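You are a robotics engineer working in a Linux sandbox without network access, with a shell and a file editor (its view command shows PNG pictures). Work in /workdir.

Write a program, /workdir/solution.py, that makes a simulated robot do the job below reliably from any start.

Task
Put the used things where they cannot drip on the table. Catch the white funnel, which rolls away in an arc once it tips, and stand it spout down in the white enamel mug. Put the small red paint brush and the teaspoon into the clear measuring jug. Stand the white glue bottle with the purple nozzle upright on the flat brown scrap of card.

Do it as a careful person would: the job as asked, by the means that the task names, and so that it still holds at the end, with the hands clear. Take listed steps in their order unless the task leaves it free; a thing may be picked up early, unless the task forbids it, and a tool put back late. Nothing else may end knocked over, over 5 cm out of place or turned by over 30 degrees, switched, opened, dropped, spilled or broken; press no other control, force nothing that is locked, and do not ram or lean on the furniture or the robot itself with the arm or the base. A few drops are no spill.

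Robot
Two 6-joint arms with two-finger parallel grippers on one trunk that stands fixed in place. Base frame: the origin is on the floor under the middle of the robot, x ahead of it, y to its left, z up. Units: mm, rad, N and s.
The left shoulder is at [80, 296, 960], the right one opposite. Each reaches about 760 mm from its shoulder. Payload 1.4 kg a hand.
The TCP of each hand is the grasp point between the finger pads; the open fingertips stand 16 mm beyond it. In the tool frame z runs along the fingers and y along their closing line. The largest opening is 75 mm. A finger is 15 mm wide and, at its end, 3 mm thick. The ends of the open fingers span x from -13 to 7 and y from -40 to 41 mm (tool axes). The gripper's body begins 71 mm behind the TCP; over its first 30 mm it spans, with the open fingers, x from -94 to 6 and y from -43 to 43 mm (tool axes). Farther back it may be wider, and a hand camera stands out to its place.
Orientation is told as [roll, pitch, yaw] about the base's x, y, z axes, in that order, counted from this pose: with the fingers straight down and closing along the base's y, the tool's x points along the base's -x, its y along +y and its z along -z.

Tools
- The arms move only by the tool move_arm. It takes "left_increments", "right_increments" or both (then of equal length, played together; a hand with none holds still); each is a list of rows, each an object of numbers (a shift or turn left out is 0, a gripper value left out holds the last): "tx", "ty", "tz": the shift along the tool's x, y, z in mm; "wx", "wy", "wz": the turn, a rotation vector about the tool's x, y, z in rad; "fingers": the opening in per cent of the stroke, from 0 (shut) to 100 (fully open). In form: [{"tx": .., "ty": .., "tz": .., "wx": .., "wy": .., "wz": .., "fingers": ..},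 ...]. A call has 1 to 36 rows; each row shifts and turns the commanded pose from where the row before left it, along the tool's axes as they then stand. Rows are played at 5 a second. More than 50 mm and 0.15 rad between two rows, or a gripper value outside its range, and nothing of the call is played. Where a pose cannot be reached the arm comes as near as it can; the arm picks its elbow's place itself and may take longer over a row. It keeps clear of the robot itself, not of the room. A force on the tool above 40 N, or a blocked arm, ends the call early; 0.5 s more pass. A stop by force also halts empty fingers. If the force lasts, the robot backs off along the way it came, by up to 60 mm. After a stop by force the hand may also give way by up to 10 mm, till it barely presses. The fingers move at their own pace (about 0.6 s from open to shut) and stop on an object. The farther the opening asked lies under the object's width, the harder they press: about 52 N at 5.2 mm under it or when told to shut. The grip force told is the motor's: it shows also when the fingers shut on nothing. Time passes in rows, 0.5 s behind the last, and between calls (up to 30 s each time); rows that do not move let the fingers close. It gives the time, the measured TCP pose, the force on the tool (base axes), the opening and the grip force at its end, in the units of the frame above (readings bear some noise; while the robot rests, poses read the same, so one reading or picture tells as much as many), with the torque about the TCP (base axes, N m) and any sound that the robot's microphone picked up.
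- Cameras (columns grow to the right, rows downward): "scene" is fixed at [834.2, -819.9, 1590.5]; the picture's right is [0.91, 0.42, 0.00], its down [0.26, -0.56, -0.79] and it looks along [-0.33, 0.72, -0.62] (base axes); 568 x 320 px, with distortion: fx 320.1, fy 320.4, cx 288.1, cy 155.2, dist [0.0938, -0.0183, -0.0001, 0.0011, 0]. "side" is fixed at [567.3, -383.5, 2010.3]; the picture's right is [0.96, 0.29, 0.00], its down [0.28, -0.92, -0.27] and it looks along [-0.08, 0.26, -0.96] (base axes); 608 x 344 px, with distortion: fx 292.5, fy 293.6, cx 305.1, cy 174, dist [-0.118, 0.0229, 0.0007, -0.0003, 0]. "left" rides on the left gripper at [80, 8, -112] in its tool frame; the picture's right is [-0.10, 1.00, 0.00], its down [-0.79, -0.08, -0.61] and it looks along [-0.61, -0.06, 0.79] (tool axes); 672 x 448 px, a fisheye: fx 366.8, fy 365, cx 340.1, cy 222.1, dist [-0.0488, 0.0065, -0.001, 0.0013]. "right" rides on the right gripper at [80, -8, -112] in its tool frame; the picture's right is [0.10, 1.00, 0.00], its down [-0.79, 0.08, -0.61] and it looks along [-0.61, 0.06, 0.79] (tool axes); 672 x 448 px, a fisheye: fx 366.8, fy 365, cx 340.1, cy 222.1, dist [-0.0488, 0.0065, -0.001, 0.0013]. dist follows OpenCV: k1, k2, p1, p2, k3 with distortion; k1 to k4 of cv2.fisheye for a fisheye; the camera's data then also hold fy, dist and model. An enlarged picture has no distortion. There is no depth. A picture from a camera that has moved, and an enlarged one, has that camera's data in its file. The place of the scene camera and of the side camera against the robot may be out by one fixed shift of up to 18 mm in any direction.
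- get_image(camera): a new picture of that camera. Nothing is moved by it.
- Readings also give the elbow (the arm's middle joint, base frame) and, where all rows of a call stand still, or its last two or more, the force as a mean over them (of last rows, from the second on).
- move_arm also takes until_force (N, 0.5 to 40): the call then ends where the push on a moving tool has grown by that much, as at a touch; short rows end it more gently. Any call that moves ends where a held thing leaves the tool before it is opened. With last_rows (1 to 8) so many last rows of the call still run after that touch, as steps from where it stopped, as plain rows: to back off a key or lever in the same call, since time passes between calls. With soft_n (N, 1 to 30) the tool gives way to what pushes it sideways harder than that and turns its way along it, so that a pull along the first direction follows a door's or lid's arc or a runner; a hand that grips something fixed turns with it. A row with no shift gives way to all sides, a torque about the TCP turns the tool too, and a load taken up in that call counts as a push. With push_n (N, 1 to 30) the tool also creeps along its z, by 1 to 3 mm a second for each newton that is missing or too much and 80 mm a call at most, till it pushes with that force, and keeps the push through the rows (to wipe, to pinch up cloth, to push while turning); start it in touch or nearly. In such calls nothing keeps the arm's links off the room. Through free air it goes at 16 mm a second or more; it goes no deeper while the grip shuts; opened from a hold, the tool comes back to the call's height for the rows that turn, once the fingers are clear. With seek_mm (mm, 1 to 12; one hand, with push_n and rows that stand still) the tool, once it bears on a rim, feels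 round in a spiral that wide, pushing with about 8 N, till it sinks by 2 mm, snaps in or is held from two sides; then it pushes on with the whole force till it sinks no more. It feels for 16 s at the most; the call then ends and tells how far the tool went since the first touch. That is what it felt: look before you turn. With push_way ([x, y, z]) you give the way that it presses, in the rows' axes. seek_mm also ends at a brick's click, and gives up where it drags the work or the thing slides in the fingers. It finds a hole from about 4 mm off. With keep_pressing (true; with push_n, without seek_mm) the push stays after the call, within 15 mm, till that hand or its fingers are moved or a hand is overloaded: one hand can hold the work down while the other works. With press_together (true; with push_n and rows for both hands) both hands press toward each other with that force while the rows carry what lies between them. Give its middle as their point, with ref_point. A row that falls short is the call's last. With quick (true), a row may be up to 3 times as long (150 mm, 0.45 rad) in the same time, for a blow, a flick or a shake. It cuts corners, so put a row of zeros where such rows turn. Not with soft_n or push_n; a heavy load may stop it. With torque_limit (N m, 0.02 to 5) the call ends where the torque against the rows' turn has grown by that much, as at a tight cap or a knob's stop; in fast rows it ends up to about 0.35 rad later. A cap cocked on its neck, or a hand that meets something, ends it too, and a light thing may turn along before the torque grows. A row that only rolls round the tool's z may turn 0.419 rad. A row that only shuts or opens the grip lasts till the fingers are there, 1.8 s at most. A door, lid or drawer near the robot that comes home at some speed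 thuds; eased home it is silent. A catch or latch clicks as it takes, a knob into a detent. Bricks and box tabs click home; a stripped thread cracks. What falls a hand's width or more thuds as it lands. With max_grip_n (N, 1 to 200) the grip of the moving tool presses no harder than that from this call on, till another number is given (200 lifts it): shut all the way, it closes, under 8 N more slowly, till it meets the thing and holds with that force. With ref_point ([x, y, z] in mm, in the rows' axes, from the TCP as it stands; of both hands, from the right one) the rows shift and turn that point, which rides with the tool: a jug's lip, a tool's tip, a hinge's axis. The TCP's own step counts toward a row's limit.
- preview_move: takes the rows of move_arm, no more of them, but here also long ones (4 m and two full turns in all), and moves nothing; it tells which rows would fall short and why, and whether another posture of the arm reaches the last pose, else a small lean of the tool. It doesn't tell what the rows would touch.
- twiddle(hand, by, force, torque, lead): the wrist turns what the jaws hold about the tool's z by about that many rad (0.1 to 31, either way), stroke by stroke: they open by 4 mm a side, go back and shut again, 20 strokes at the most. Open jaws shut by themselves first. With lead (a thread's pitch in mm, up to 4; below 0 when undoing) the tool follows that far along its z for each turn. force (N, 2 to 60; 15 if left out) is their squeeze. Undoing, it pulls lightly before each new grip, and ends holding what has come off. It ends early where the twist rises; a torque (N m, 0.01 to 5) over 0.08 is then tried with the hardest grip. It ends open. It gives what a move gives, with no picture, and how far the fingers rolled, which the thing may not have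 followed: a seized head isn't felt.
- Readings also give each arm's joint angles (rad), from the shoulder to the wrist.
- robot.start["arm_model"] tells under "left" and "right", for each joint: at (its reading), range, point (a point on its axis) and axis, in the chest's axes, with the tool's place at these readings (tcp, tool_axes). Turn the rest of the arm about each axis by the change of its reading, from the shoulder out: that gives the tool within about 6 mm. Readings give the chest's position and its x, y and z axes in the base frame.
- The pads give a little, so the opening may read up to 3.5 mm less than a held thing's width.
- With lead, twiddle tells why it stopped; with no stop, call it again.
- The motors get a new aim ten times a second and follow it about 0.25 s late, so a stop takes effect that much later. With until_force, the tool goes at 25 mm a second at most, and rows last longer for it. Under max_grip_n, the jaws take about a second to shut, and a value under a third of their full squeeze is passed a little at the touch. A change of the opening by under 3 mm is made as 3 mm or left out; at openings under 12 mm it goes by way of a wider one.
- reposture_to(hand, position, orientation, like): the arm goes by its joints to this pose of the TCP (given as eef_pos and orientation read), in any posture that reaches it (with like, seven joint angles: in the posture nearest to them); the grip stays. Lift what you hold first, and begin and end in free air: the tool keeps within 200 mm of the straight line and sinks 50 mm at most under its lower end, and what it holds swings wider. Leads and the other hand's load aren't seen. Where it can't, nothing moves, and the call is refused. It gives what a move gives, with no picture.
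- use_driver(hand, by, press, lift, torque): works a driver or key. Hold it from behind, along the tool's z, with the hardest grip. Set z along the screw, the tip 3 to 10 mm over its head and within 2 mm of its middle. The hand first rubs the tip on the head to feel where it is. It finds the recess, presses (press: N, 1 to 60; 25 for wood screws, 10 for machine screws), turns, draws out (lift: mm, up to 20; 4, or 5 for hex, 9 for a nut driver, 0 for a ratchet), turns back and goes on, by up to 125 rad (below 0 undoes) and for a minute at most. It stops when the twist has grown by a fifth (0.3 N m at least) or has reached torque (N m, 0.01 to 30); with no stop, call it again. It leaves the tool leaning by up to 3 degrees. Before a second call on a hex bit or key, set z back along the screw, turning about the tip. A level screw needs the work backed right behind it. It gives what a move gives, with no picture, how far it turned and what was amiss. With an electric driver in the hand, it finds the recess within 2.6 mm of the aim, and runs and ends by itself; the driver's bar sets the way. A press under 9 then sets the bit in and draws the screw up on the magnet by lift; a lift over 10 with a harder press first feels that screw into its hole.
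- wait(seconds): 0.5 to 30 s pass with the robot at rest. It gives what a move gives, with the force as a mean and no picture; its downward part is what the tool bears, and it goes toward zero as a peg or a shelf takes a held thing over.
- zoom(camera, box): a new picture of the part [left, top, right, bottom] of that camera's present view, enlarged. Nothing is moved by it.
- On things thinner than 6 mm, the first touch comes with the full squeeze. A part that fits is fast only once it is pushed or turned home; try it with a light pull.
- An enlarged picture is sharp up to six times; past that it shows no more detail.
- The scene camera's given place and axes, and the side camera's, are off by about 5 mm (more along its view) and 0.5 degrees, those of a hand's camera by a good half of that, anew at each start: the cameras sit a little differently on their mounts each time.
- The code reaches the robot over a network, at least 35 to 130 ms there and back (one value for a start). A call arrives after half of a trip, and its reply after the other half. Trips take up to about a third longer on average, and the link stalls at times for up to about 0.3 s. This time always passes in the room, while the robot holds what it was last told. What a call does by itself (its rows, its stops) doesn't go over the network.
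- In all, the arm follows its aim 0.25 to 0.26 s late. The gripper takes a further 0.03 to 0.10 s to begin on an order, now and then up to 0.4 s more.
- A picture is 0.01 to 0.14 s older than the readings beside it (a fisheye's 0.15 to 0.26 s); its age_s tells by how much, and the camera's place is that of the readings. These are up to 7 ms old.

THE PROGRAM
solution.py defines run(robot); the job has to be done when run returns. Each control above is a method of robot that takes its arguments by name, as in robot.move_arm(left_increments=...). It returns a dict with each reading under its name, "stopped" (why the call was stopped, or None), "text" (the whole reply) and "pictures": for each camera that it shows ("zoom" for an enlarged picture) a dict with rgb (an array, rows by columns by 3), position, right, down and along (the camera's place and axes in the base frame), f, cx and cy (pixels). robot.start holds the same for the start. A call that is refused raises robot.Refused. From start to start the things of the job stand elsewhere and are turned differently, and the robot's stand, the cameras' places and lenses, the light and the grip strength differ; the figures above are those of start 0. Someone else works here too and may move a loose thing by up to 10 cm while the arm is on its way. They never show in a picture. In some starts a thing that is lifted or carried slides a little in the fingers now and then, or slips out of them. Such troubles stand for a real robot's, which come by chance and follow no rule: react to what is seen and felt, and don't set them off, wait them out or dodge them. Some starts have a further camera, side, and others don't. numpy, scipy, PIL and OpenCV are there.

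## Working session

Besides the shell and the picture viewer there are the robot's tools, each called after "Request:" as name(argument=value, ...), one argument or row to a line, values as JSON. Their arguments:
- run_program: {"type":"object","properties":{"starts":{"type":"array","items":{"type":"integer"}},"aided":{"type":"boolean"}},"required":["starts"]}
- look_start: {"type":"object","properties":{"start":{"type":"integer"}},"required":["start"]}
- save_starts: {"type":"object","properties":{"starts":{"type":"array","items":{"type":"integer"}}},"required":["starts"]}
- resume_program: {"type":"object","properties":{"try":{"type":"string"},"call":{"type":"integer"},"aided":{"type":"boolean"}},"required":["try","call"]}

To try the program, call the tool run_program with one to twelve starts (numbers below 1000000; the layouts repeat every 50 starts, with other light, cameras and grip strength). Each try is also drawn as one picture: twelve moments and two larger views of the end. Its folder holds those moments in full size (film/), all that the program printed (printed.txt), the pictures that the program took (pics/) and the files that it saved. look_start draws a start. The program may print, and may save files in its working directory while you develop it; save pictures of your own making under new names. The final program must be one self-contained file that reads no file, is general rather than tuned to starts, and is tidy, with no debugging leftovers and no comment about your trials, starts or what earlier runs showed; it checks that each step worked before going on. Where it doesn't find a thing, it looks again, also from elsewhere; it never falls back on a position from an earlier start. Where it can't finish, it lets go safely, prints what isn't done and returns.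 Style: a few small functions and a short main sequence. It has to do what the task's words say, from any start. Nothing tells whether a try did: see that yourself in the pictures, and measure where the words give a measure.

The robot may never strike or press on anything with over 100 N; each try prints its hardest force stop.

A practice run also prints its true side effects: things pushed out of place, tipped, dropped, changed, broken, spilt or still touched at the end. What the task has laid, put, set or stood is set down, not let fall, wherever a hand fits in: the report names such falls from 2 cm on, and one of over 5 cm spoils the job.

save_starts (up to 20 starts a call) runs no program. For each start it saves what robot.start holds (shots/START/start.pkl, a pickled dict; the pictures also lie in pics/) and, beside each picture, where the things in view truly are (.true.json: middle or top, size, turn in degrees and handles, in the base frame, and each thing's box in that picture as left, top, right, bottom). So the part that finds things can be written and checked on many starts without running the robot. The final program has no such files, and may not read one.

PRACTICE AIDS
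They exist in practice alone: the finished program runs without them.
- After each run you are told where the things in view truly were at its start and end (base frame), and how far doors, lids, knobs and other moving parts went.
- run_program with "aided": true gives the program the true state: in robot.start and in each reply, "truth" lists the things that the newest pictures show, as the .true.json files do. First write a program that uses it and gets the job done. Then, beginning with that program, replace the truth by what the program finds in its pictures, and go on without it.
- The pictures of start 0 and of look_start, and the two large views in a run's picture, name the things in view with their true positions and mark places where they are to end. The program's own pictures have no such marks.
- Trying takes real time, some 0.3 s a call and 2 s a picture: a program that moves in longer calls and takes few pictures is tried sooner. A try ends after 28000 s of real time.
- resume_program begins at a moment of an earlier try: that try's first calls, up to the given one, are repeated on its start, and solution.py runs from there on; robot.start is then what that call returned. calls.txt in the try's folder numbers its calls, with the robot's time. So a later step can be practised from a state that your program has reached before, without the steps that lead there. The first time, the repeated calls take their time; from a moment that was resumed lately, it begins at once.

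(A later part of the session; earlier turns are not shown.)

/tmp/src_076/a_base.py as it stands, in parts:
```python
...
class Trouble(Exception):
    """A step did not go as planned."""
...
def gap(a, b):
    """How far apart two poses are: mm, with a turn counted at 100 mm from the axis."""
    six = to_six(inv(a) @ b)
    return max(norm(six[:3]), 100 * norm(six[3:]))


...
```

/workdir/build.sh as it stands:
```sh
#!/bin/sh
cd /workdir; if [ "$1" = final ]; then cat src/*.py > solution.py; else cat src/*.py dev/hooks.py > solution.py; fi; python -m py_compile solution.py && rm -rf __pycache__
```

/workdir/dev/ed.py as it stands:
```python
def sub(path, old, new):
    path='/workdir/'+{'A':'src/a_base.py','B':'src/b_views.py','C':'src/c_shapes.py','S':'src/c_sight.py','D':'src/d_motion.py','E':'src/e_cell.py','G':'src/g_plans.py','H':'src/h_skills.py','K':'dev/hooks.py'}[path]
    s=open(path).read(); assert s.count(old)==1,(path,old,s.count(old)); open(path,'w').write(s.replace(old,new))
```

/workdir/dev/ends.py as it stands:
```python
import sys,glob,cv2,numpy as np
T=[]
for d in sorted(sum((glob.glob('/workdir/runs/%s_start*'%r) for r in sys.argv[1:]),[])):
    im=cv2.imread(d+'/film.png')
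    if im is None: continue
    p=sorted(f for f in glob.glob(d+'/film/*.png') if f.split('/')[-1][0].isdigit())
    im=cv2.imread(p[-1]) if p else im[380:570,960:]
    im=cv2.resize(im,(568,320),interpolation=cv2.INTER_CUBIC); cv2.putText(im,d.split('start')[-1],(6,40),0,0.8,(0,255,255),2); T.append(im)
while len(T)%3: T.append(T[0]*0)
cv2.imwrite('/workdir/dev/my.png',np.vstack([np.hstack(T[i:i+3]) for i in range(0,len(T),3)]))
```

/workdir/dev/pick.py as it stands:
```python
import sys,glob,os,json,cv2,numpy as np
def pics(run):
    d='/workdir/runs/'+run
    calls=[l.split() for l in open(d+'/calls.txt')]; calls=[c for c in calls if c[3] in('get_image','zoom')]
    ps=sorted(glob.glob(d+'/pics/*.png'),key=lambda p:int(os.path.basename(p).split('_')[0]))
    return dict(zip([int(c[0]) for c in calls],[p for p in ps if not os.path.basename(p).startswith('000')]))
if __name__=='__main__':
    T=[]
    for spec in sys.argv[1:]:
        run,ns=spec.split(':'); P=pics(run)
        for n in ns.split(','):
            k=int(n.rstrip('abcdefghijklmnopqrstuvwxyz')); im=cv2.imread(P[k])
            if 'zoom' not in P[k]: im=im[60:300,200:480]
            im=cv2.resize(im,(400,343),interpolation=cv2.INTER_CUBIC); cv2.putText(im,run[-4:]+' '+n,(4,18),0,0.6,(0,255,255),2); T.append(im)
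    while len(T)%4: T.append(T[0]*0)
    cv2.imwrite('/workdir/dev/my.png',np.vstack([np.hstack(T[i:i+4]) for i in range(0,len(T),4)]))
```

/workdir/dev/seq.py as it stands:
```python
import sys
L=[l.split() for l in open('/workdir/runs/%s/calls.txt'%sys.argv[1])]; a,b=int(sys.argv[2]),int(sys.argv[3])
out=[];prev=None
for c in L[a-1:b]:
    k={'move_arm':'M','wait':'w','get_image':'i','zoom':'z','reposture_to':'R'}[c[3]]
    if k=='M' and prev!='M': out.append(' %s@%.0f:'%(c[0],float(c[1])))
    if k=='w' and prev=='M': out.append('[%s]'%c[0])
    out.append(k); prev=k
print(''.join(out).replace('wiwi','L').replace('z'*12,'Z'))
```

```bash
cd /workdir/dev; grep -n "def gap" -A5 ../src/a_base.py; head -30 ../src/a_base.py; python - <<'E'
from ed import sub
sub('H','''def take(cell, job):''','''def check_aim(cell, name, tool, planned, limit):
    """A look may change the aim only so far. As looks from two places can disagree, repeated doubts widen the limit."""
    if gap(tool, planned) > limit + 5 * np.clip(cell.doubts[name] - 1, 0, 4):
        cell.doubts[name] += 1
        raise Trouble(f"the {name} or its goal has moved")


def take(cell, job):''')
sub('H','''        if gap(tool, planned) > 15:
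            raise Trouble(f"the {job.name} has moved")
''','''        check_aim(cell, job.name, tool, planned, 15)
''')
sub('H','''            if gap(tool, planned) > 25:
                raise Trouble(f"the {job.name} or its goal has moved")
''','''            check_aim(cell, job.name, tool, planned, 25)
''')
sub('E','''        self.things, self.first_seen, self.done, self.laid = {}, {}, set(), defaultdict(list)
''','''        self.things, self.first_seen, self.done = {}, {}, set()
        self.laid, self.doubts = defaultdict(list), defaultdict(int)
''')
E
cat ../runs/0[5-7]*/printed.txt | sed 's/row [0-9]*/row N/' | cut -c1-90 | sort | uniq -c | sort -rn | head -40
```

```text
73:def gap(a, b):
74-    """How far apart two poses are: mm, with a turn counted at 100 mm from the axis."""
75-    six = to_six(inv(a) @ b)
76-    return max(norm(six[:3]), 100 * norm(six[3:]))
77-
78-
"""Funnel into the mug, brush and teaspoon into the jug, glue bottle onto the card.

The wood grain of the table serves as a map on which the cameras and the arms'
joint offsets are calibrated. Things are found by matching their shapes in all
views, and every grip, path and release is planned clear of what was seen.
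Poses are 4 x 4 matrices in the base frame; lengths are mm, angles rad.
"""
from collections import defaultdict, namedtuple
from itertools import product

import cv2
import numpy as np
from scipy.ndimage import gaussian_filter1d, minimum_filter1d
from scipy.optimize import least_squares
from scipy.spatial import cKDTree
from scipy.spatial.transform import Rotation

TABLE = 880.0
AREA = (280, 900, -720, 640)  # x and y limits of the part of the table that is mapped
SIDE = {"left": 1, "right": -1}
RNG = np.random.default_rng(0)


class Trouble(Exception):
    """A step did not go as planned."""


# ---------------------------------------------------------------- poses

def vec(*parts):
     29 deliver spoon - the right arm stopped: stopped in row N (right hand): the held thing left 
     24 deliver spoon - the spoon has moved
     24 deliver bottle - the bottle has moved
     16 deliver spoon - the spoon or the jug is not to be seen
     15 deliver brush - the brush has moved
     13 deliver spoon - the fingers missed the spoon
     12 deliver funnel - the funnel or the mug is not to be seen
      9 deliver funnel - the funnel has moved
      7 deliver brush - the right arm stopped: stopped in row N (right hand): the held thing left 
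      5 deliver spoon - something is in the way of the right arm
      4 g spoon - the right arm stopped: stopped in row N (right hand): the held thing left the to
      4 deliver spoon - no way to move the spoon
      3 l stopped in row N (left hand): the force on the tool changed by as much as was asked; the
      3 g spoon - the fingers missed the spoon
      3 deliver bottle - the left arm stopped: stopped (left hand): the held thing left the tool; 
      3 Not done: the spoon is not in its place.
      2 right_orientation: [1.735, 0.099, -0.687]
      2 right_joint angles: [0.421, 0.335, 0.0, 1.887, -0.831, 1.131, 1.749]
      2 right_grip_width: 0.0
      2 right_elbow: [156.9, -255.9, 1208.9]
      2 right_eef_pos: [507.1, 21.0, 1153.5]
      2 left_orientation: [1.988, -1.108, -2.754]
      2 left_joint angles: [0.38, -0.328, 0.0, 2.32, -0.62, 1.154, -0.346]
      2 left_grip_width: 7.2
      2 left_elbow: [0.1, 324.0, 1210.0]
      2 deliver spoon - the right arm stopped: stopped in row N (right hand): the force on the too
      2 chest position: [0.1, -0.0, 960.0]
      2 chest axes: [[1.0, 0.0, 0.0], [0.0, 1.0, 0.0], [0.0, 0.0, 1.0]]
      1 w None | R [339.6, -282.2, 1003.8] [0.0, 0.094, 0.014] [-0.1, 0.2, 0.2] [0.0, 0.03, -0.02]
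      1 w None | R [339.6, -282.1, 1003.8] [0.0, 0.094, 0.014] [0.0, 0.8, -0.7] [-0.01, 0.01, -0.0
      1 w None | R [339.4, -281.8, 1003.7] [0.0, 0.094, 0.014] [-0.1, -0.8, -0.7] [-0.02, 0.0, -0.
      1 w None | R [339.4, -281.4, 1003.8] [0.0, 0.096, 0.014] [-3.5, -1.2, -2.2] [-0.01, -0.06, 0
      1 up None | R [303.4, -297.8, 999.2] [0.003, 0.025, 0.01] [-1.9, -0.4, -2.9] [-0.01, -0.1, -
      1 t: 172.5
      1 t: 171.1
      1 stopped in row N (right hand): the held thing left the tool; the commanded pose is now the
      1 right_mean force: [2.74, 1.63, -0.71]
      1 right_mean force: [0.37, 0.1, 0.21]
      1 right_grasp_force: 35.9
      1 right_grasp_force: 35.8
```

```bash
cd /workdir; for f in runs/0[3-7]*/printed.txt; do n=$(grep -c "has moved\|keep still" $f); [ $n -ge 2 ] && echo $f $(grep "has moved\|keep still" $f | awk '{print $2}' | uniq -c | tr -s ' \n' ' '); done; ./build.sh final; awk 'length>125{print FILENAME": "FNR": "length}' solution.py; python -c "import solution; print('ok')"; cp solution.py /tmp/solution_078.py; rm -rf /tmp/src_078; cp -r src /tmp/src_078
```

```text
runs/075_start433338/printed.txt 1 brush 12 spoon
runs/077_start520025/printed.txt 24 bottle
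ok
```

Request:
run_program(
  starts=[520025,640038,640039,640040,640041,640042],
)

```text
start 520025: the program ran to its end; ended at 565 s after 543 calls; force stops 0; side effects: none; picture: runs/079_start520025/film.png
truly, at the start (base frame, mm): funnel middle [563.0, 21.0, 942.0], turned -143.0 degrees; enamel mug middle [562.0, 295.0, 920.0], turned -22.0 degrees; paint brush middle [382.0, -282.0, 887.0], turned 92.0 degrees; measuring jug middle [574.0, -224.0, 952.0], turned -20.0 degrees; teaspoon middle [431.0, 39.0, 887.0], turned 95.0 degrees; glue bottle middle [407.0, 441.0, 967.0], turned -27.0 degrees; scrap card middle [679.0, 190.0, 881.0], turned -90.0 degrees; sanding block middle [430.0, -550.0, 895.0], turned -90.0 degrees
truly, at the end (base frame, mm): funnel middle [556.0, 318.0, 946.0], turned 52.0 degrees; enamel mug middle [562.0, 295.0, 920.0], turned -22.0 degrees; paint brush middle [596.0, -221.0, 970.0], turned 177.0 degrees; measuring jug middle [574.0, -224.0, 952.0], turned -20.0 degrees; teaspoon middle [583.0, -208.0, 949.0], turned -156.0 degrees; glue bottle middle [682.0, 189.0, 970.0], turned 10.0 degrees; scrap card middle [679.0, 190.0, 881.0], turned -90.0 degrees; sanding block middle [430.0, -550.0, 895.0], turned -90.0 degrees
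truly, parts that move: cooler latch turns from 0 (shut) to 90 (open) degrees: -0 at the start, -0 to -0 on the way, -0 at the end; tool case clasp turns from 0 (shut) to 75 (open) degrees: 0 at the start, 0 to 0 on the way, 0 at the end; cooler lid turns from 0 (shut) to 100 (open) degrees: -0 at the start, -0 to -0 on the way, -0 at the end; drain end carrying handle turns from 0 (shut) to 168 (open) degrees: -0 at the start, -0 to -0 on the way, -0 at the end
deliver brush - the brush or its goal has moved
deliver bottle - the bottle or its goal has moved
deliver bottle - the bottle or its goal has moved
deliver bottle - the bottle or its goal has moved

start 640038: the program ran to its end; ended at 968 s after 894 calls; force stops 0; side effects: none; picture: runs/079_start640038/film.png
truly, at the start (base frame, mm): funnel middle [576.0, 60.0, 942.0], turned -137.0 degrees; enamel mug middle [567.0, 325.0, 920.0], turned -2.0 degrees; paint brush middle [431.0, -246.0, 887.0], turned -66.0 degrees; measuring jug middle [705.0, -151.0, 952.0], turned 89.0 degrees; teaspoon middle [437.0, -72.0, 887.0], turned -73.0 degrees; glue bottle middle [451.0, 462.0, 967.0], turned -129.0 degrees; scrap card middle [729.0, 190.0, 881.0], turned -90.0 degrees; sanding block middle [480.0, -550.0, 895.0], turned -90.0 degrees
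truly, at the end (base frame, mm): funnel middle [547.0, 318.0, 946.0], turned -125.0 degrees; enamel mug middle [567.0, 325.0, 920.0], turned -3.0 degrees; paint brush middle [746.0, -172.0, 971.0], turned 178.0 degrees; measuring jug middle [705.0, -151.0, 952.0], turned 89.0 degrees; teaspoon middle [723.0, -159.0, 946.0], turned -158.0 degrees; glue bottle middle [733.0, 192.0, 970.0], turned 170.0 degrees; scrap card middle [729.0, 190.0, 881.0], turned -90.0 degrees; sanding block middle [480.0, -550.0, 895.0], turned -90.0 degrees
truly, parts that move: cooler latch turns from 0 (shut) to 90 (open) degrees: -0 at the start, -0 to -0 on the way, -0 at the end; tool case clasp turns from 0 (shut) to 75 (open) degrees: 0 at the start, 0 to 0 on the way, 0 at the end; drain end carrying handle turns from 0 (shut) to 168 (open) degrees: -0 at the start, -0 to -0 on the way, -0 at the end; plain end carrying handle turns from 0 (shut) to 168 (open) degrees: -0 at the start, -0 to -0 on the way, -0 at the end; cooler lid turns from 0 (shut) to 100 (open) degrees: -0 at the start, -0 to -0 on the way, -0 at the end
deliver spoon - the fingers missed the spoon
deliver spoon - the right arm stopped: stopped in row 11 (right hand): the held thing left the tool; the commanded pose is now the measured one
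deliver spoon - the right arm stopped: stopped in row 1 (right hand): the held thing left the tool; the commanded pose is now the measured one
deliver spoon - the spoon or its goal has moved
deliver spoon - the spoon or its goal has moved

start 640039: the program ran to its end; ended at 995 s after 787 calls; force stops 0; side effects: none; picture: runs/079_start640039/film.png
truly, at the start (base frame, mm): funnel middle [629.0, -148.0, 942.0], turned 112.0 degrees; enamel mug middle [510.0, 192.0, 920.0], turned -5.0 degrees; paint brush middle [434.0, -452.0, 887.0], turned -52.0 degrees; measuring jug middle [650.0, -354.0, 952.0], turned 3.0 degrees; teaspoon middle [497.0, -145.0, 887.0], turned 84.0 degrees; glue bottle middle [494.0, 282.0, 967.0], turned 11.0 degrees; scrap card middle [729.0, 40.0, 881.0], turned -90.0 degrees; sanding block middle [480.0, -700.0, 895.0], turned -90.0 degrees
truly, at the end (base frame, mm): funnel middle [486.0, 191.0, 946.0], turned -164.0 degrees; enamel mug middle [510.0, 192.0, 920.0], turned -5.0 degrees; paint brush middle [671.0, -359.0, 970.0], turned -178.0 degrees; measuring jug middle [650.0, -354.0, 952.0], turned 3.0 degrees; teaspoon middle [650.0, -366.0, 946.0], turned 141.0 degrees; glue bottle middle [720.0, 43.0, 970.0], turned -22.0 degrees; scrap card middle [729.0, 40.0, 881.0], turned -90.0 degrees
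truly, parts that move: cooler latch turns from 0 (shut) to 90 (open) degrees: -0 at the start, -0 to -0 on the way, -0 at the end; tool case clasp turns from 0 (shut) to 75 (open) degrees: 0 at the start, 0 to 0 on the way, 0 at the end; plain end carrying handle turns from 0 (shut) to 168 (open) degrees: -0 at the start, -0 to -0 on the way, -0 at the end; tool case lid turns from 0 (shut) to 105 (open) degrees: -0 at the start, -0 to -0 on the way, -0 at the end; drain end carrying handle turns from 0 (shut) to 168 (open) degrees: -0 at the start, -0 to -0 on the way, -0 at the end; cooler lid turns from 0 (shut) to 100 (open) degrees: -0 at the start, -0 to -0 on the way, -0 at the end
deliver brush - the right arm stopped: stopped in row 7 (right hand): the held thing left the tool; the commanded pose is now the measured one
deliver spoon - the right arm stopped: stopped in row 6 (right hand): the held thing left the tool; the commanded pose is now the measured one
deliver bottle - the left arm stopped: stopped (left hand): the held thing left the tool; the commanded pose is now the measured one

start 640040: the program ran to its end; ended at 602 s after 549 calls; force stops 0; side effects: none; picture: runs/079_start640040/film.png
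truly, at the start (base frame, mm): funnel middle [429.0, 61.0, 942.0], turned -167.0 degrees; enamel mug middle [519.0, 230.0, 920.0], turned 130.0 degrees; paint brush middle [379.0, -446.0, 887.0], turned -55.0 degrees; measuring jug middle [666.0, -287.0, 952.0], turned 84.0 degrees; teaspoon middle [448.0, -146.0, 887.0], turned 15.0 degrees; glue bottle middle [380.0, 170.0, 967.0], turned 10.0 degrees; scrap card middle [679.0, 90.0, 881.0], turned -90.0 degrees; sanding block middle [430.0, -650.0, 895.0], turned -90.0 degrees
truly, at the end (base frame, mm): funnel middle [525.0, 211.0, 946.0], turned -134.0 degrees; enamel mug middle [519.0, 230.0, 920.0], turned 130.0 degrees; paint brush middle [698.0, -302.0, 970.0], turned 177.0 degrees; measuring jug middle [666.0, -287.0, 952.0], turned 84.0 degrees; teaspoon middle [667.0, -305.0, 946.0], turned -175.0 degrees; glue bottle middle [681.0, 94.0, 970.0], turned 8.0 degrees; scrap card middle [679.0, 90.0, 881.0], turned -90.0 degrees; sanding block middle [430.0, -650.0, 895.0], turned -90.0 degrees
truly, parts that move: cooler latch turns from 0 (shut) to 90 (open) degrees: -0 at the start, -0 to -0 on the way, -0 at the end; tool case clasp turns from 0 (shut) to 75 (open) degrees: 0 at the start, 0 to 0 on the way, 0 at the end; tool case lid turns from 0 (shut) to 105 (open) degrees: -0 at the start, -0 to -0 on the way, -0 at the end; plain end carrying handle turns from 0 (shut) to 168 (open) degrees: -0 at the start, -0 to -0 on the way, -0 at the end; drain end carrying handle turns from 0 (shut) to 168 (open) degrees: -0 at the start, -0 to -0 on the way, -0 at the end; cooler lid turns from 0 (shut) to 100 (open) degrees: -0 at the start, -0 to -0 on the way, -0 at the end

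start 640041: the program ran to its end; ended at 566 s after 537 calls; force stops 0; side effects: none; picture: runs/079_start640041/film.png
truly, at the start (base frame, mm): funnel middle [602.0, 156.0, 942.0], turned -153.0 degrees; enamel mug middle [635.0, 372.0, 920.0], turned -132.0 degrees; paint brush middle [440.0, -249.0, 887.0], turned -105.0 degrees; measuring jug middle [682.0, -351.0, 952.0], turned -168.0 degrees; teaspoon middle [597.0, -50.0, 887.0], turned -144.0 degrees; glue bottle middle [432.0, 238.0, 967.0], turned 91.0 degrees; scrap card middle [729.0, 140.0, 881.0], turned -90.0 degrees; sanding block middle [480.0, -600.0, 895.0], turned -90.0 degrees
truly, at the end (base frame, mm): funnel middle [637.0, 376.0, 946.0], turned -136.0 degrees; enamel mug middle [635.0, 372.0, 920.0], turned -132.0 degrees; paint brush middle [730.0, -362.0, 970.0], turned 162.0 degrees; measuring jug middle [682.0, -351.0, 952.0], turned -168.0 degrees; teaspoon middle [717.0, -339.0, 941.0], turned -177.0 degrees; glue bottle middle [731.0, 144.0, 970.0], turned 88.0 degrees; scrap card middle [729.0, 140.0, 881.0], turned -90.0 degrees; sanding block middle [480.0, -600.0, 895.0], turned -90.0 degrees
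truly, parts that move: cooler latch turns from 0 (shut) to 90 (open) degrees: -0 at the start, -0 to -0 on the way, -0 at the end; tool case clasp turns from 0 (shut) to 75 (open) degrees: 0 at the start, 0 to 0 on the way, 0 at the end; plain end carrying handle turns from 0 (shut) to 168 (open) degrees: -0 at the start, -0 to -0 on the way, -0 at the end; cooler lid turns from 0 (shut) to 100 (open) degrees: -0 at the start, -0 to -0 on the way, -0 at the end; drain end carrying handle turns from 0 (shut) to 168 (open) degrees: -0 at the start, -0 to -0 on the way, -0 at the end
deliver spoon - the fingers missed the spoon

start 640042: the program ran to its end; ended at 748 s after 673 calls; force stops 0; side effects: none; picture: runs/079_start640042/film.png
truly, at the start (base frame, mm): funnel middle [574.0, 51.0, 942.0], turned -12.0 degrees; enamel mug middle [574.0, 206.0, 920.0], turned 74.0 degrees; paint brush middle [440.0, -459.0, 887.0], turned -38.0 degrees; measuring jug middle [715.0, -397.0, 952.0], turned -127.0 degrees; teaspoon middle [511.0, -176.0, 887.0], turned -30.0 degrees; glue bottle middle [411.0, 308.0, 967.0], turned 136.0 degrees; scrap card middle [729.0, 40.0, 881.0], turned -90.0 degrees; sanding block middle [480.0, -700.0, 895.0], turned -90.0 degrees
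truly, at the end (base frame, mm): funnel middle [578.0, 196.0, 946.0], turned 27.0 degrees; enamel mug middle [574.0, 206.0, 920.0], turned 73.0 degrees; paint brush middle [760.0, -383.0, 970.0], turned -179.0 degrees; measuring jug middle [715.0, -397.0, 952.0], turned -127.0 degrees; teaspoon middle [740.0, -402.0, 948.0], turned 153.0 degrees; glue bottle middle [725.0, 46.0, 970.0], turned 160.0 degrees; scrap card middle [729.0, 40.0, 881.0], turned -90.0 degrees
truly, parts that move: cooler latch turns from 0 (shut) to 90 (open) degrees: -0 at the start, -0 to -0 on the way, -0 at the end; tool case clasp turns from 0 (shut) to 75 (open) degrees: 0 at the start, 0 to 0 on the way, 0 at the end; tool case lid turns from 0 (shut) to 105 (open) degrees: -0 at the start, -0 to -0 on the way, -0 at the end; plain end carrying handle turns from 0 (shut) to 168 (open) degrees: -0 at the start, -0 to -0 on the way, -0 at the end; cooler lid turns from 0 (shut) to 100 (open) degrees: -0 at the start, -0 to -0 on the way, -0 at the end; drain end carrying handle turns from 0 (shut) to 168 (open) degrees: -0 at the start, -0 to -0 on the way, -0 at the end
deliver brush - the right arm stopped: stopped in row 15 (right hand): the held thing left the tool; the commanded pose is now the measured one
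deliver spoon - the right arm stopped: stopped in row 3 (right hand): the held thing left the tool; the commanded pose is now the measured one
```

Request:
run_program(
  starts=[640043,640044,640045,640046,640047,640048],
)

```text
start 640043: the program ran to its end; ended at 550 s after 552 calls; force stops 0; side effects: none; picture: runs/080_start640043/film.png
truly, at the start (base frame, mm): funnel middle [509.0, 56.0, 942.0], turned 37.0 degrees; enamel mug middle [599.0, 295.0, 920.0], turned -123.0 degrees; paint brush middle [486.0, -394.0, 887.0], turned 38.0 degrees; measuring jug middle [671.0, -333.0, 952.0], turned -94.0 degrees; teaspoon middle [494.0, -59.0, 887.0], turned 0.0 degrees; glue bottle middle [474.0, 344.0, 967.0], turned -15.0 degrees; scrap card middle [729.0, 90.0, 881.0], turned -90.0 degrees; sanding block middle [480.0, -650.0, 895.0], turned -90.0 degrees
truly, at the end (base frame, mm): funnel middle [612.0, 316.0, 946.0], turned 41.0 degrees; enamel mug middle [599.0, 295.0, 920.0], turned -123.0 degrees; paint brush middle [710.0, -320.0, 971.0], turned -179.0 degrees; measuring jug middle [671.0, -333.0, 952.0], turned -94.0 degrees; teaspoon middle [682.0, -316.0, 948.0], turned -179.0 degrees; glue bottle middle [730.0, 90.0, 970.0], turned -15.0 degrees; scrap card middle [729.0, 90.0, 881.0], turned -90.0 degrees
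truly, parts that move: cooler latch turns from 0 (shut) to 90 (open) degrees: -0 at the start, -0 to -0 on the way, -0 at the end; tool case clasp turns from 0 (shut) to 75 (open) degrees: 0 at the start, 0 to 0 on the way, 0 at the end; plain end carrying handle turns from 0 (shut) to 168 (open) degrees: -0 at the start, -0 to -0 on the way, -0 at the end; tool case lid turns from 0 (shut) to 105 (open) degrees: -0 at the start, -0 to -0 on the way, -0 at the end; cooler lid turns from 0 (shut) to 100 (open) degrees: -0 at the start, -0 to -0 on the way, -0 at the end; drain end carrying handle turns from 0 (shut) to 168 (open) degrees: -0 at the start, -0 to -0 on the way, -0 at the end
deliver spoon - the right arm stopped: stopped in row 1 (right hand): the held thing left the tool; the commanded pose is now the measured one

start 640044: the program ran to its end; ended at 504 s after 465 calls; force stops 0; side effects: none; picture: runs/080_start640044/film.png
truly, at the start (base frame, mm): funnel middle [569.0, -155.0, 942.0], turned -1.0 degrees; enamel mug middle [621.0, 258.0, 920.0], turned -178.0 degrees; paint brush middle [412.0, -384.0, 887.0], turned -99.0 degrees; measuring jug middle [529.0, -444.0, 952.0], turned 91.0 degrees; teaspoon middle [408.0, -163.0, 887.0], turned 71.0 degrees; glue bottle middle [433.0, 141.0, 967.0], turned 15.0 degrees; scrap card middle [729.0, 40.0, 881.0], turned -90.0 degrees; sanding block middle [480.0, -700.0, 895.0], turned -90.0 degrees
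truly, at the end (base frame, mm): funnel middle [645.0, 263.0, 946.0], turned 28.0 degrees; enamel mug middle [621.0, 258.0, 920.0], turned -178.0 degrees; paint brush middle [567.0, -458.0, 971.0], turned 178.0 degrees; measuring jug middle [529.0, -444.0, 952.0], turned 91.0 degrees; teaspoon middle [549.0, -471.0, 948.0], turned 151.0 degrees; glue bottle middle [721.0, 41.0, 970.0], turned -18.0 degrees; scrap card middle [729.0, 40.0, 881.0], turned -90.0 degrees
truly, parts that move: cooler latch turns from 0 (shut) to 90 (open) degrees: -0 at the start, -0 to -0 on the way, -0 at the end; tool case clasp turns from 0 (shut) to 75 (open) degrees: 0 at the start, 0 to 0 on the way, 0 at the end; tool case lid turns from 0 (shut) to 105 (open) degrees: -0 at the start, -0 to -0 on the way, -0 at the end; plain end carrying handle turns from 0 (shut) to 168 (open) degrees: -0 at the start, -0 to -0 on the way, -0 at the end; cooler lid turns from 0 (shut) to 100 (open) degrees: -0 at the start, -0 to -0 on the way, -0 at the end; drain end carrying handle turns from 0 (shut) to 168 (open) degrees: -0 at the start, -0 to -0 on the way, -0 at the end
deliver spoon - the fingers missed the spoon
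deliver spoon - the spoon or its goal has moved

start 640045: the program ran to its end; ended at 618 s after 537 calls; force stops 0; side effects: none; picture: runs/080_start640045/film.png
truly, at the start (base frame, mm): funnel middle [540.0, 2.0, 942.0], turned 173.0 degrees; enamel mug middle [590.0, 396.0, 920.0], turned -52.0 degrees; paint brush middle [434.0, -350.0, 887.0], turned -82.0 degrees; measuring jug middle [633.0, -250.0, 952.0], turned -14.0 degrees; teaspoon middle [391.0, 33.0, 887.0], turned 131.0 degrees; glue bottle middle [399.0, 191.0, 967.0], turned 69.0 degrees; scrap card middle [679.0, 140.0, 881.0], turned -90.0 degrees; sanding block middle [430.0, -600.0, 895.0], turned -90.0 degrees
truly, at the end (base frame, mm): funnel middle [574.0, 401.0, 946.0], turned -128.0 degrees; enamel mug middle [590.0, 396.0, 920.0], turned -52.0 degrees; paint brush middle [662.0, -162.0, 971.0], turned -177.0 degrees; measuring jug middle [636.0, -166.0, 952.0], turned -10.0 degrees; teaspoon middle [620.0, -157.0, 934.0], turned -129.0 degrees; glue bottle middle [679.0, 139.0, 970.0], turned 86.0 degrees; scrap card middle [679.0, 140.0, 881.0], turned -90.0 degrees; sanding block middle [430.0, -600.0, 895.0], turned -90.0 degrees
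truly, parts that move: cooler latch turns from 0 (shut) to 90 (open) degrees: -0 at the start, -0 to -0 on the way, -0 at the end; tool case clasp turns from 0 (shut) to 75 (open) degrees: 0 at the start, 0 to 0 on the way, 0 at the end; plain end carrying handle turns from 0 (shut) to 168 (open) degrees: -0 at the start, -0 to -0 on the way, -0 at the end; tool case lid turns from 0 (shut) to 105 (open) degrees: -0 at the start, -0 to -0 on the way, -0 at the end; cooler lid turns from 0 (shut) to 100 (open) degrees: -0 at the start, -0 to -0 on the way, -0 at the end; drain end carrying handle turns from 0 (shut) to 168 (open) degrees: -0 at the start, -0 to -0 on the way, -0 at the end
deliver spoon - the right arm stopped: stopped in row 7 (right hand): the held thing left the tool; the commanded pose is now the measured one

start 640046: the program ran to its end; ended at 538 s after 489 calls; force stops 0; side effects: none; picture: runs/080_start640046/film.png
truly, at the start (base frame, mm): funnel middle [553.0, -18.0, 942.0], turned -97.0 degrees; enamel mug middle [478.0, 292.0, 920.0], turned 101.0 degrees; paint brush middle [453.0, -351.0, 887.0], turned -93.0 degrees; measuring jug middle [646.0, -238.0, 952.0], turned 79.0 degrees; teaspoon middle [437.0, -193.0, 887.0], turned 11.0 degrees; glue bottle middle [464.0, 444.0, 967.0], turned 38.0 degrees; scrap card middle [729.0, 140.0, 881.0], turned -90.0 degrees; sanding block middle [480.0, -600.0, 895.0], turned -90.0 degrees
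truly, at the end (base frame, mm): funnel middle [484.0, 287.0, 946.0], turned 77.0 degrees; enamel mug middle [478.0, 292.0, 920.0], turned 101.0 degrees; paint brush middle [679.0, -249.0, 970.0], turned -177.0 degrees; measuring jug middle [646.0, -238.0, 952.0], turned 79.0 degrees; teaspoon middle [644.0, -249.0, 945.0], turned 179.0 degrees; glue bottle middle [727.0, 141.0, 970.0], turned -20.0 degrees; scrap card middle [729.0, 140.0, 881.0], turned -90.0 degrees; sanding block middle [480.0, -600.0, 895.0], turned -90.0 degrees
truly, parts that move: cooler latch turns from 0 (shut) to 90 (open) degrees: -0 at the start, -0 to -0 on the way, -0 at the end; tool case clasp turns from 0 (shut) to 75 (open) degrees: 0 at the start, 0 to 0 on the way, 0 at the end; plain end carrying handle turns from 0 (shut) to 168 (open) degrees: -0 at the start, -0 to -0 on the way, -0 at the end; cooler lid turns from 0 (shut) to 100 (open) degrees: -0 at the start, -0 to -0 on the way, -0 at the end; drain end carrying handle turns from 0 (shut) to 168 (open) degrees: -0 at the start, -0 to -0 on the way, -0 at the end

start 640047: the program ran to its end; ended at 509 s after 480 calls; force stops 0; side effects: none; picture: runs/080_start640047/film.png
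truly, at the start (base frame, mm): funnel middle [593.0, 1.0, 942.0], turned -78.0 degrees; enamel mug middle [626.0, 390.0, 920.0], turned -117.0 degrees; paint brush middle [407.0, -388.0, 887.0], turned 96.0 degrees; measuring jug middle [680.0, -279.0, 952.0], turned 148.0 degrees; teaspoon middle [433.0, -132.0, 887.0], turned -152.0 degrees; glue bottle middle [465.0, 239.0, 967.0], turned 2.0 degrees; scrap card middle [729.0, 140.0, 881.0], turned -90.0 degrees; sanding block middle [480.0, -600.0, 895.0], turned -90.0 degrees
truly, at the end (base frame, mm): funnel middle [627.0, 414.0, 946.0], turned 128.0 degrees; enamel mug middle [626.0, 390.0, 920.0], turned -117.0 degrees; paint brush middle [730.0, -286.0, 970.0], turned -177.0 degrees; measuring jug middle [680.0, -279.0, 952.0], turned 148.0 degrees; teaspoon middle [703.0, -283.0, 948.0], turned 176.0 degrees; glue bottle middle [731.0, 144.0, 970.0], turned -17.0 degrees; scrap card middle [729.0, 140.0, 881.0], turned -90.0 degrees; sanding block middle [480.0, -600.0, 895.0], turned -90.0 degrees
truly, parts that move: cooler latch turns from 0 (shut) to 90 (open) degrees: -0 at the start, -0 to -0 on the way, -0 at the end; tool case clasp turns from 0 (shut) to 75 (open) degrees: 0 at the start, 0 to 0 on the way, 0 at the end; plain end carrying handle turns from 0 (shut) to 168 (open) degrees: -0 at the start, -0 to -0 on the way, -0 at the end; cooler lid turns from 0 (shut) to 100 (open) degrees: -0 at the start, -0 to -0 on the way, -0 at the end; tool case lid turns from 0 (shut) to 105 (open) degrees: -0 at the start, -0 to -0 on the way, -0 at the end; drain end carrying handle turns from 0 (shut) to 168 (open) degrees: -0 at the start, -0 to -0 on the way, -0 at the end

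start 640048: the program ran to its end; ended at 438 s after 412 calls; force stops 0; side effects: none; picture: runs/080_start640048/film.png
truly, at the start (base frame, mm): funnel middle [491.0, 127.0, 942.0], turned -146.0 degrees; enamel mug middle [596.0, 289.0, 920.0], turned 179.0 degrees; paint brush middle [407.0, -257.0, 887.0], turned 160.0 degrees; measuring jug middle [618.0, -276.0, 952.0], turned -140.0 degrees; teaspoon middle [420.0, -140.0, 887.0], turned -141.0 degrees; glue bottle middle [484.0, 316.0, 967.0], turned 170.0 degrees; scrap card middle [679.0, 90.0, 881.0], turned -90.0 degrees; sanding block middle [430.0, -650.0, 895.0], turned -90.0 degrees
truly, at the end (base frame, mm): funnel middle [603.0, 282.0, 946.0], turned -136.0 degrees; enamel mug middle [596.0, 289.0, 920.0], turned 179.0 degrees; paint brush middle [655.0, -266.0, 967.0], turned -179.0 degrees; measuring jug middle [618.0, -276.0, 952.0], turned -140.0 degrees; teaspoon middle [631.0, -279.0, 940.0], turned 144.0 degrees; glue bottle middle [681.0, 91.0, 970.0], turned 167.0 degrees; scrap card middle [679.0, 90.0, 881.0], turned -90.0 degrees; sanding block middle [430.0, -650.0, 895.0], turned -90.0 degrees
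truly, parts that move: cooler latch turns from 0 (shut) to 90 (open) degrees: -0 at the start, -0 to -0 on the way, -0 at the end; tool case clasp turns from 0 (shut) to 75 (open) degrees: 0 at the start, 0 to 0 on the way, 0 at the end; plain end carrying handle turns from 0 (shut) to 168 (open) degrees: -0 at the start, -0 to -0 on the way, -0 at the end; tool case lid turns from 0 (shut) to 105 (open) degrees: -0 at the start, -0 to -0 on the way, -0 at the end; cooler lid turns from 0 (shut) to 100 (open) degrees: -0 at the start, -0 to -0 on the way, -0 at the end; drain end carrying handle turns from 0 (shut) to 168 (open) degrees: -0 at the start, -0 to -0 on the way, -0 at the end
```

```bash
cd /workdir/dev; python ends.py 079 080
```

```text
(no output)
```

View /workdir/dev/my.png

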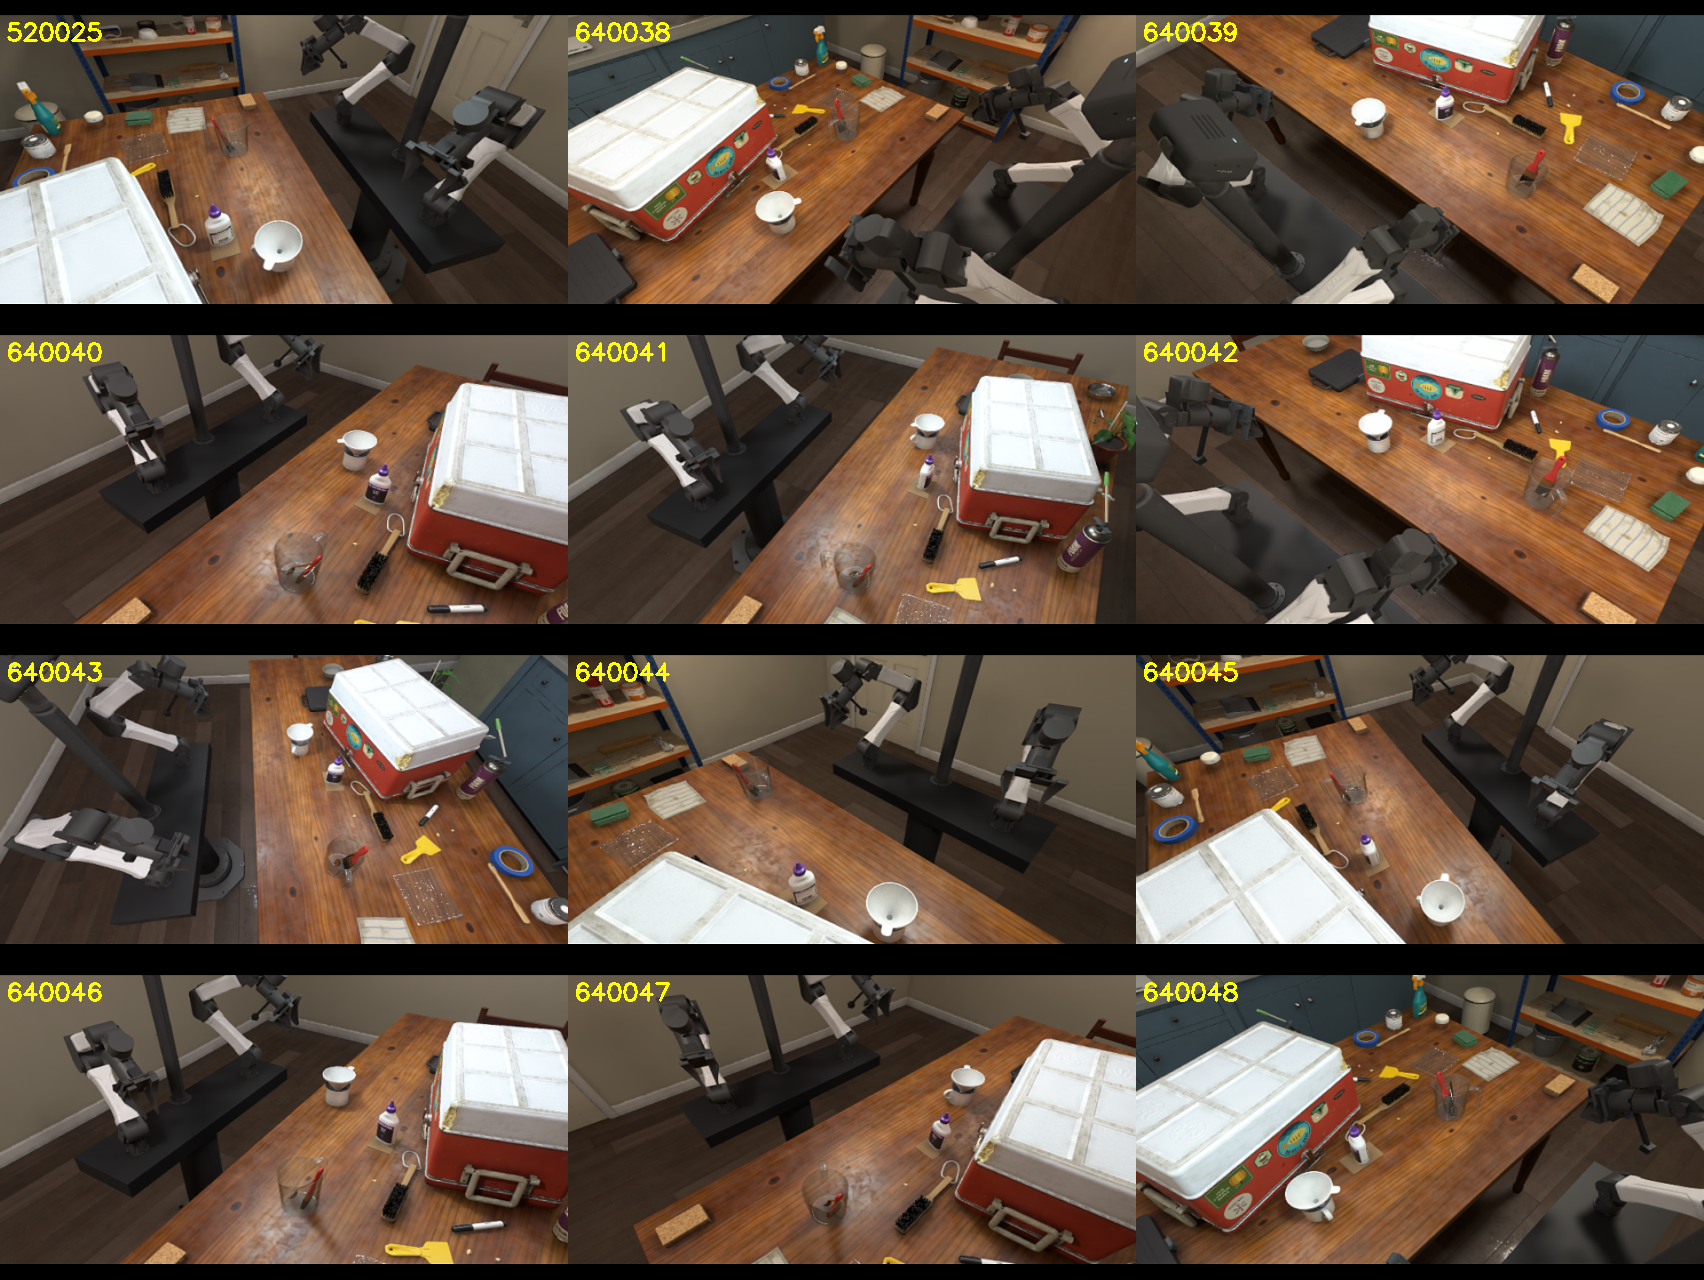

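```bash
cd /workdir/dev; python seq.py 080_start640045 1 480; ls ../runs/080_start640045/film
```

```text
 1@2:MMMMMMZ 19@19:M[20]wi 22@23:M[23]wi 25@29:M[26]wi 28@35:M[29]wi 31@38:M[32]wi 34@45:MM[36]wi 38@57:M[39]wi 41@62:M[42]wi 44@69:M[45]wi 47@72:M[48]wi 50@79:MMM[53]Lzz 59@118:M[60]Lzz 66@122:MMMMMMMM[74]Lzz 80@140:MM[82]Lzz 88@148:MM[90]Lzz 96@156:M[97]Lzz 103@160:MMMMMMMMMM[113]Lzz 119@185:MM[121]Lzzz 128@190:MMM[131]Lzz 137@198:MMMMMMM[144]LzzLZ 166@227:MM[168]Lzz 174@237:M[175]Lzz 181@241:MMMMMMM[188]Lzz 194@259:MMM[197]Lzzz 204@267:MMMMMMMMMMM[215]LzzLZ 237@306:MMM[240]Lzz 246@315:M[247]Lzz 253@319:MMMMMMMM[261]Lzz 267@334:MM[269]Lzz 275@339:MM[277]Lzz 283@345:MMMMMMM[290]LZ 306@367:MM[308]Lzz 314@375:M[315]Lzz 321@379:MMMMMMMMMZ 342@400:M[343]wi 345@405:M[346]wi 348@411:M[349]wi 351@417:M[352]wi 354@420:M[355]wi 357@428:MM[359]wi 361@439:M[362]wi 364@445:M[365]wi 367@451:M[368]wi 370@454:M[371]wi 373@461:MMM[376]Lzz 382@492:MM[384]Lzz 390@497:MMMMMMM[397]Lzz 403@512:MMM[406]Lzzz 413@520:MMMMMMMMMM[423]LzzLZLZ 461@556:MM[463]Lzz 469@564:MM[471]Lzz 477@569:MMMM
00_0s.png
01_24s.png
02_53s.png
03_79s.png
04_130s.png
05_164s.png
06_196s.png
07_259s.png
08_322s.png
09_400s.png
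10_512s.png
11_618s.png
```

View /workdir/runs/080_start640045/film.png

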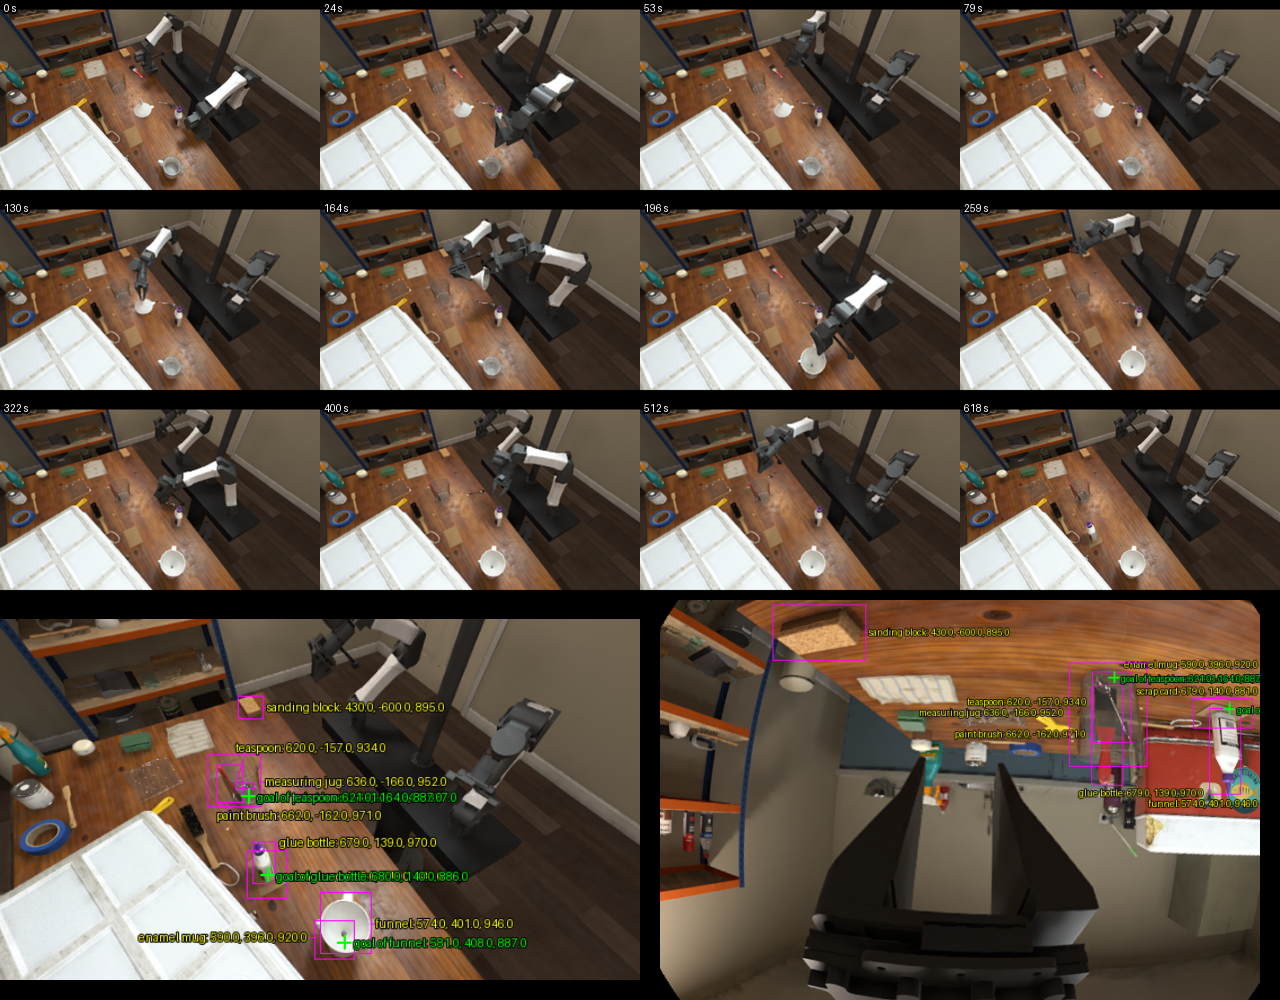

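```bash
cd /workdir/dev; python - <<'E'
import cv2,numpy as np,glob
from pick import pics
d='/workdir/runs/080_start640045/film/'
T=[]
for f in ('03_79s','04_130s','11_618s'):
    im=cv2.imread(d+f+'.png'); h,w=im.shape[:2]; im=cv2.resize(im[int(.15*h):int(.75*h),int(.2*w):int(.65*w)],(520,390),interpolation=cv2.INTER_CUBIC); cv2.putText(im,f,(5,20),0,.7,(0,255,255),2); T.append(im)
P=pics('080_start640045')
for k in (56,57,58):
    im=cv2.resize(cv2.imread(P[k]),(520,390)); cv2.putText(im,'call %d'%k,(5,20),0,.7,(0,255,255),2); T.append(im)
cv2.imwrite('my.png',np.vstack([np.hstack(T[:3]),np.hstack(T[3:])]))
E
cd ..; cmp solution.py runs/080_start640048/solution.py && echo "solution.py is the file last tried"; grep -n "open(\|pickle\|truth\|LOG\|imwrite" solution.py; grep -n "print(" solution.py; grep -n "#" solution.py | grep -iv "# ----" | grep -i "start \|tri\(al\|ed\)\|run "
```

```text
solution.py is the file last tried
484:LOGS = np.log(np.arange(256, dtype=np.float32) + 14)
516:            tone = np.einsum("nsc,nc->ns", LOGS[sample(view.rgb, u, v)], own[:, 6:9])
610:            tone = cv2.LUT(view.plan(view.rgb, z), LOGS) @ colour.astype(np.float32)
1583:        print(step.__name__, *arguments, "-", trouble)
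1595:            print(f"Not done: the {name} is not in its place.")
```

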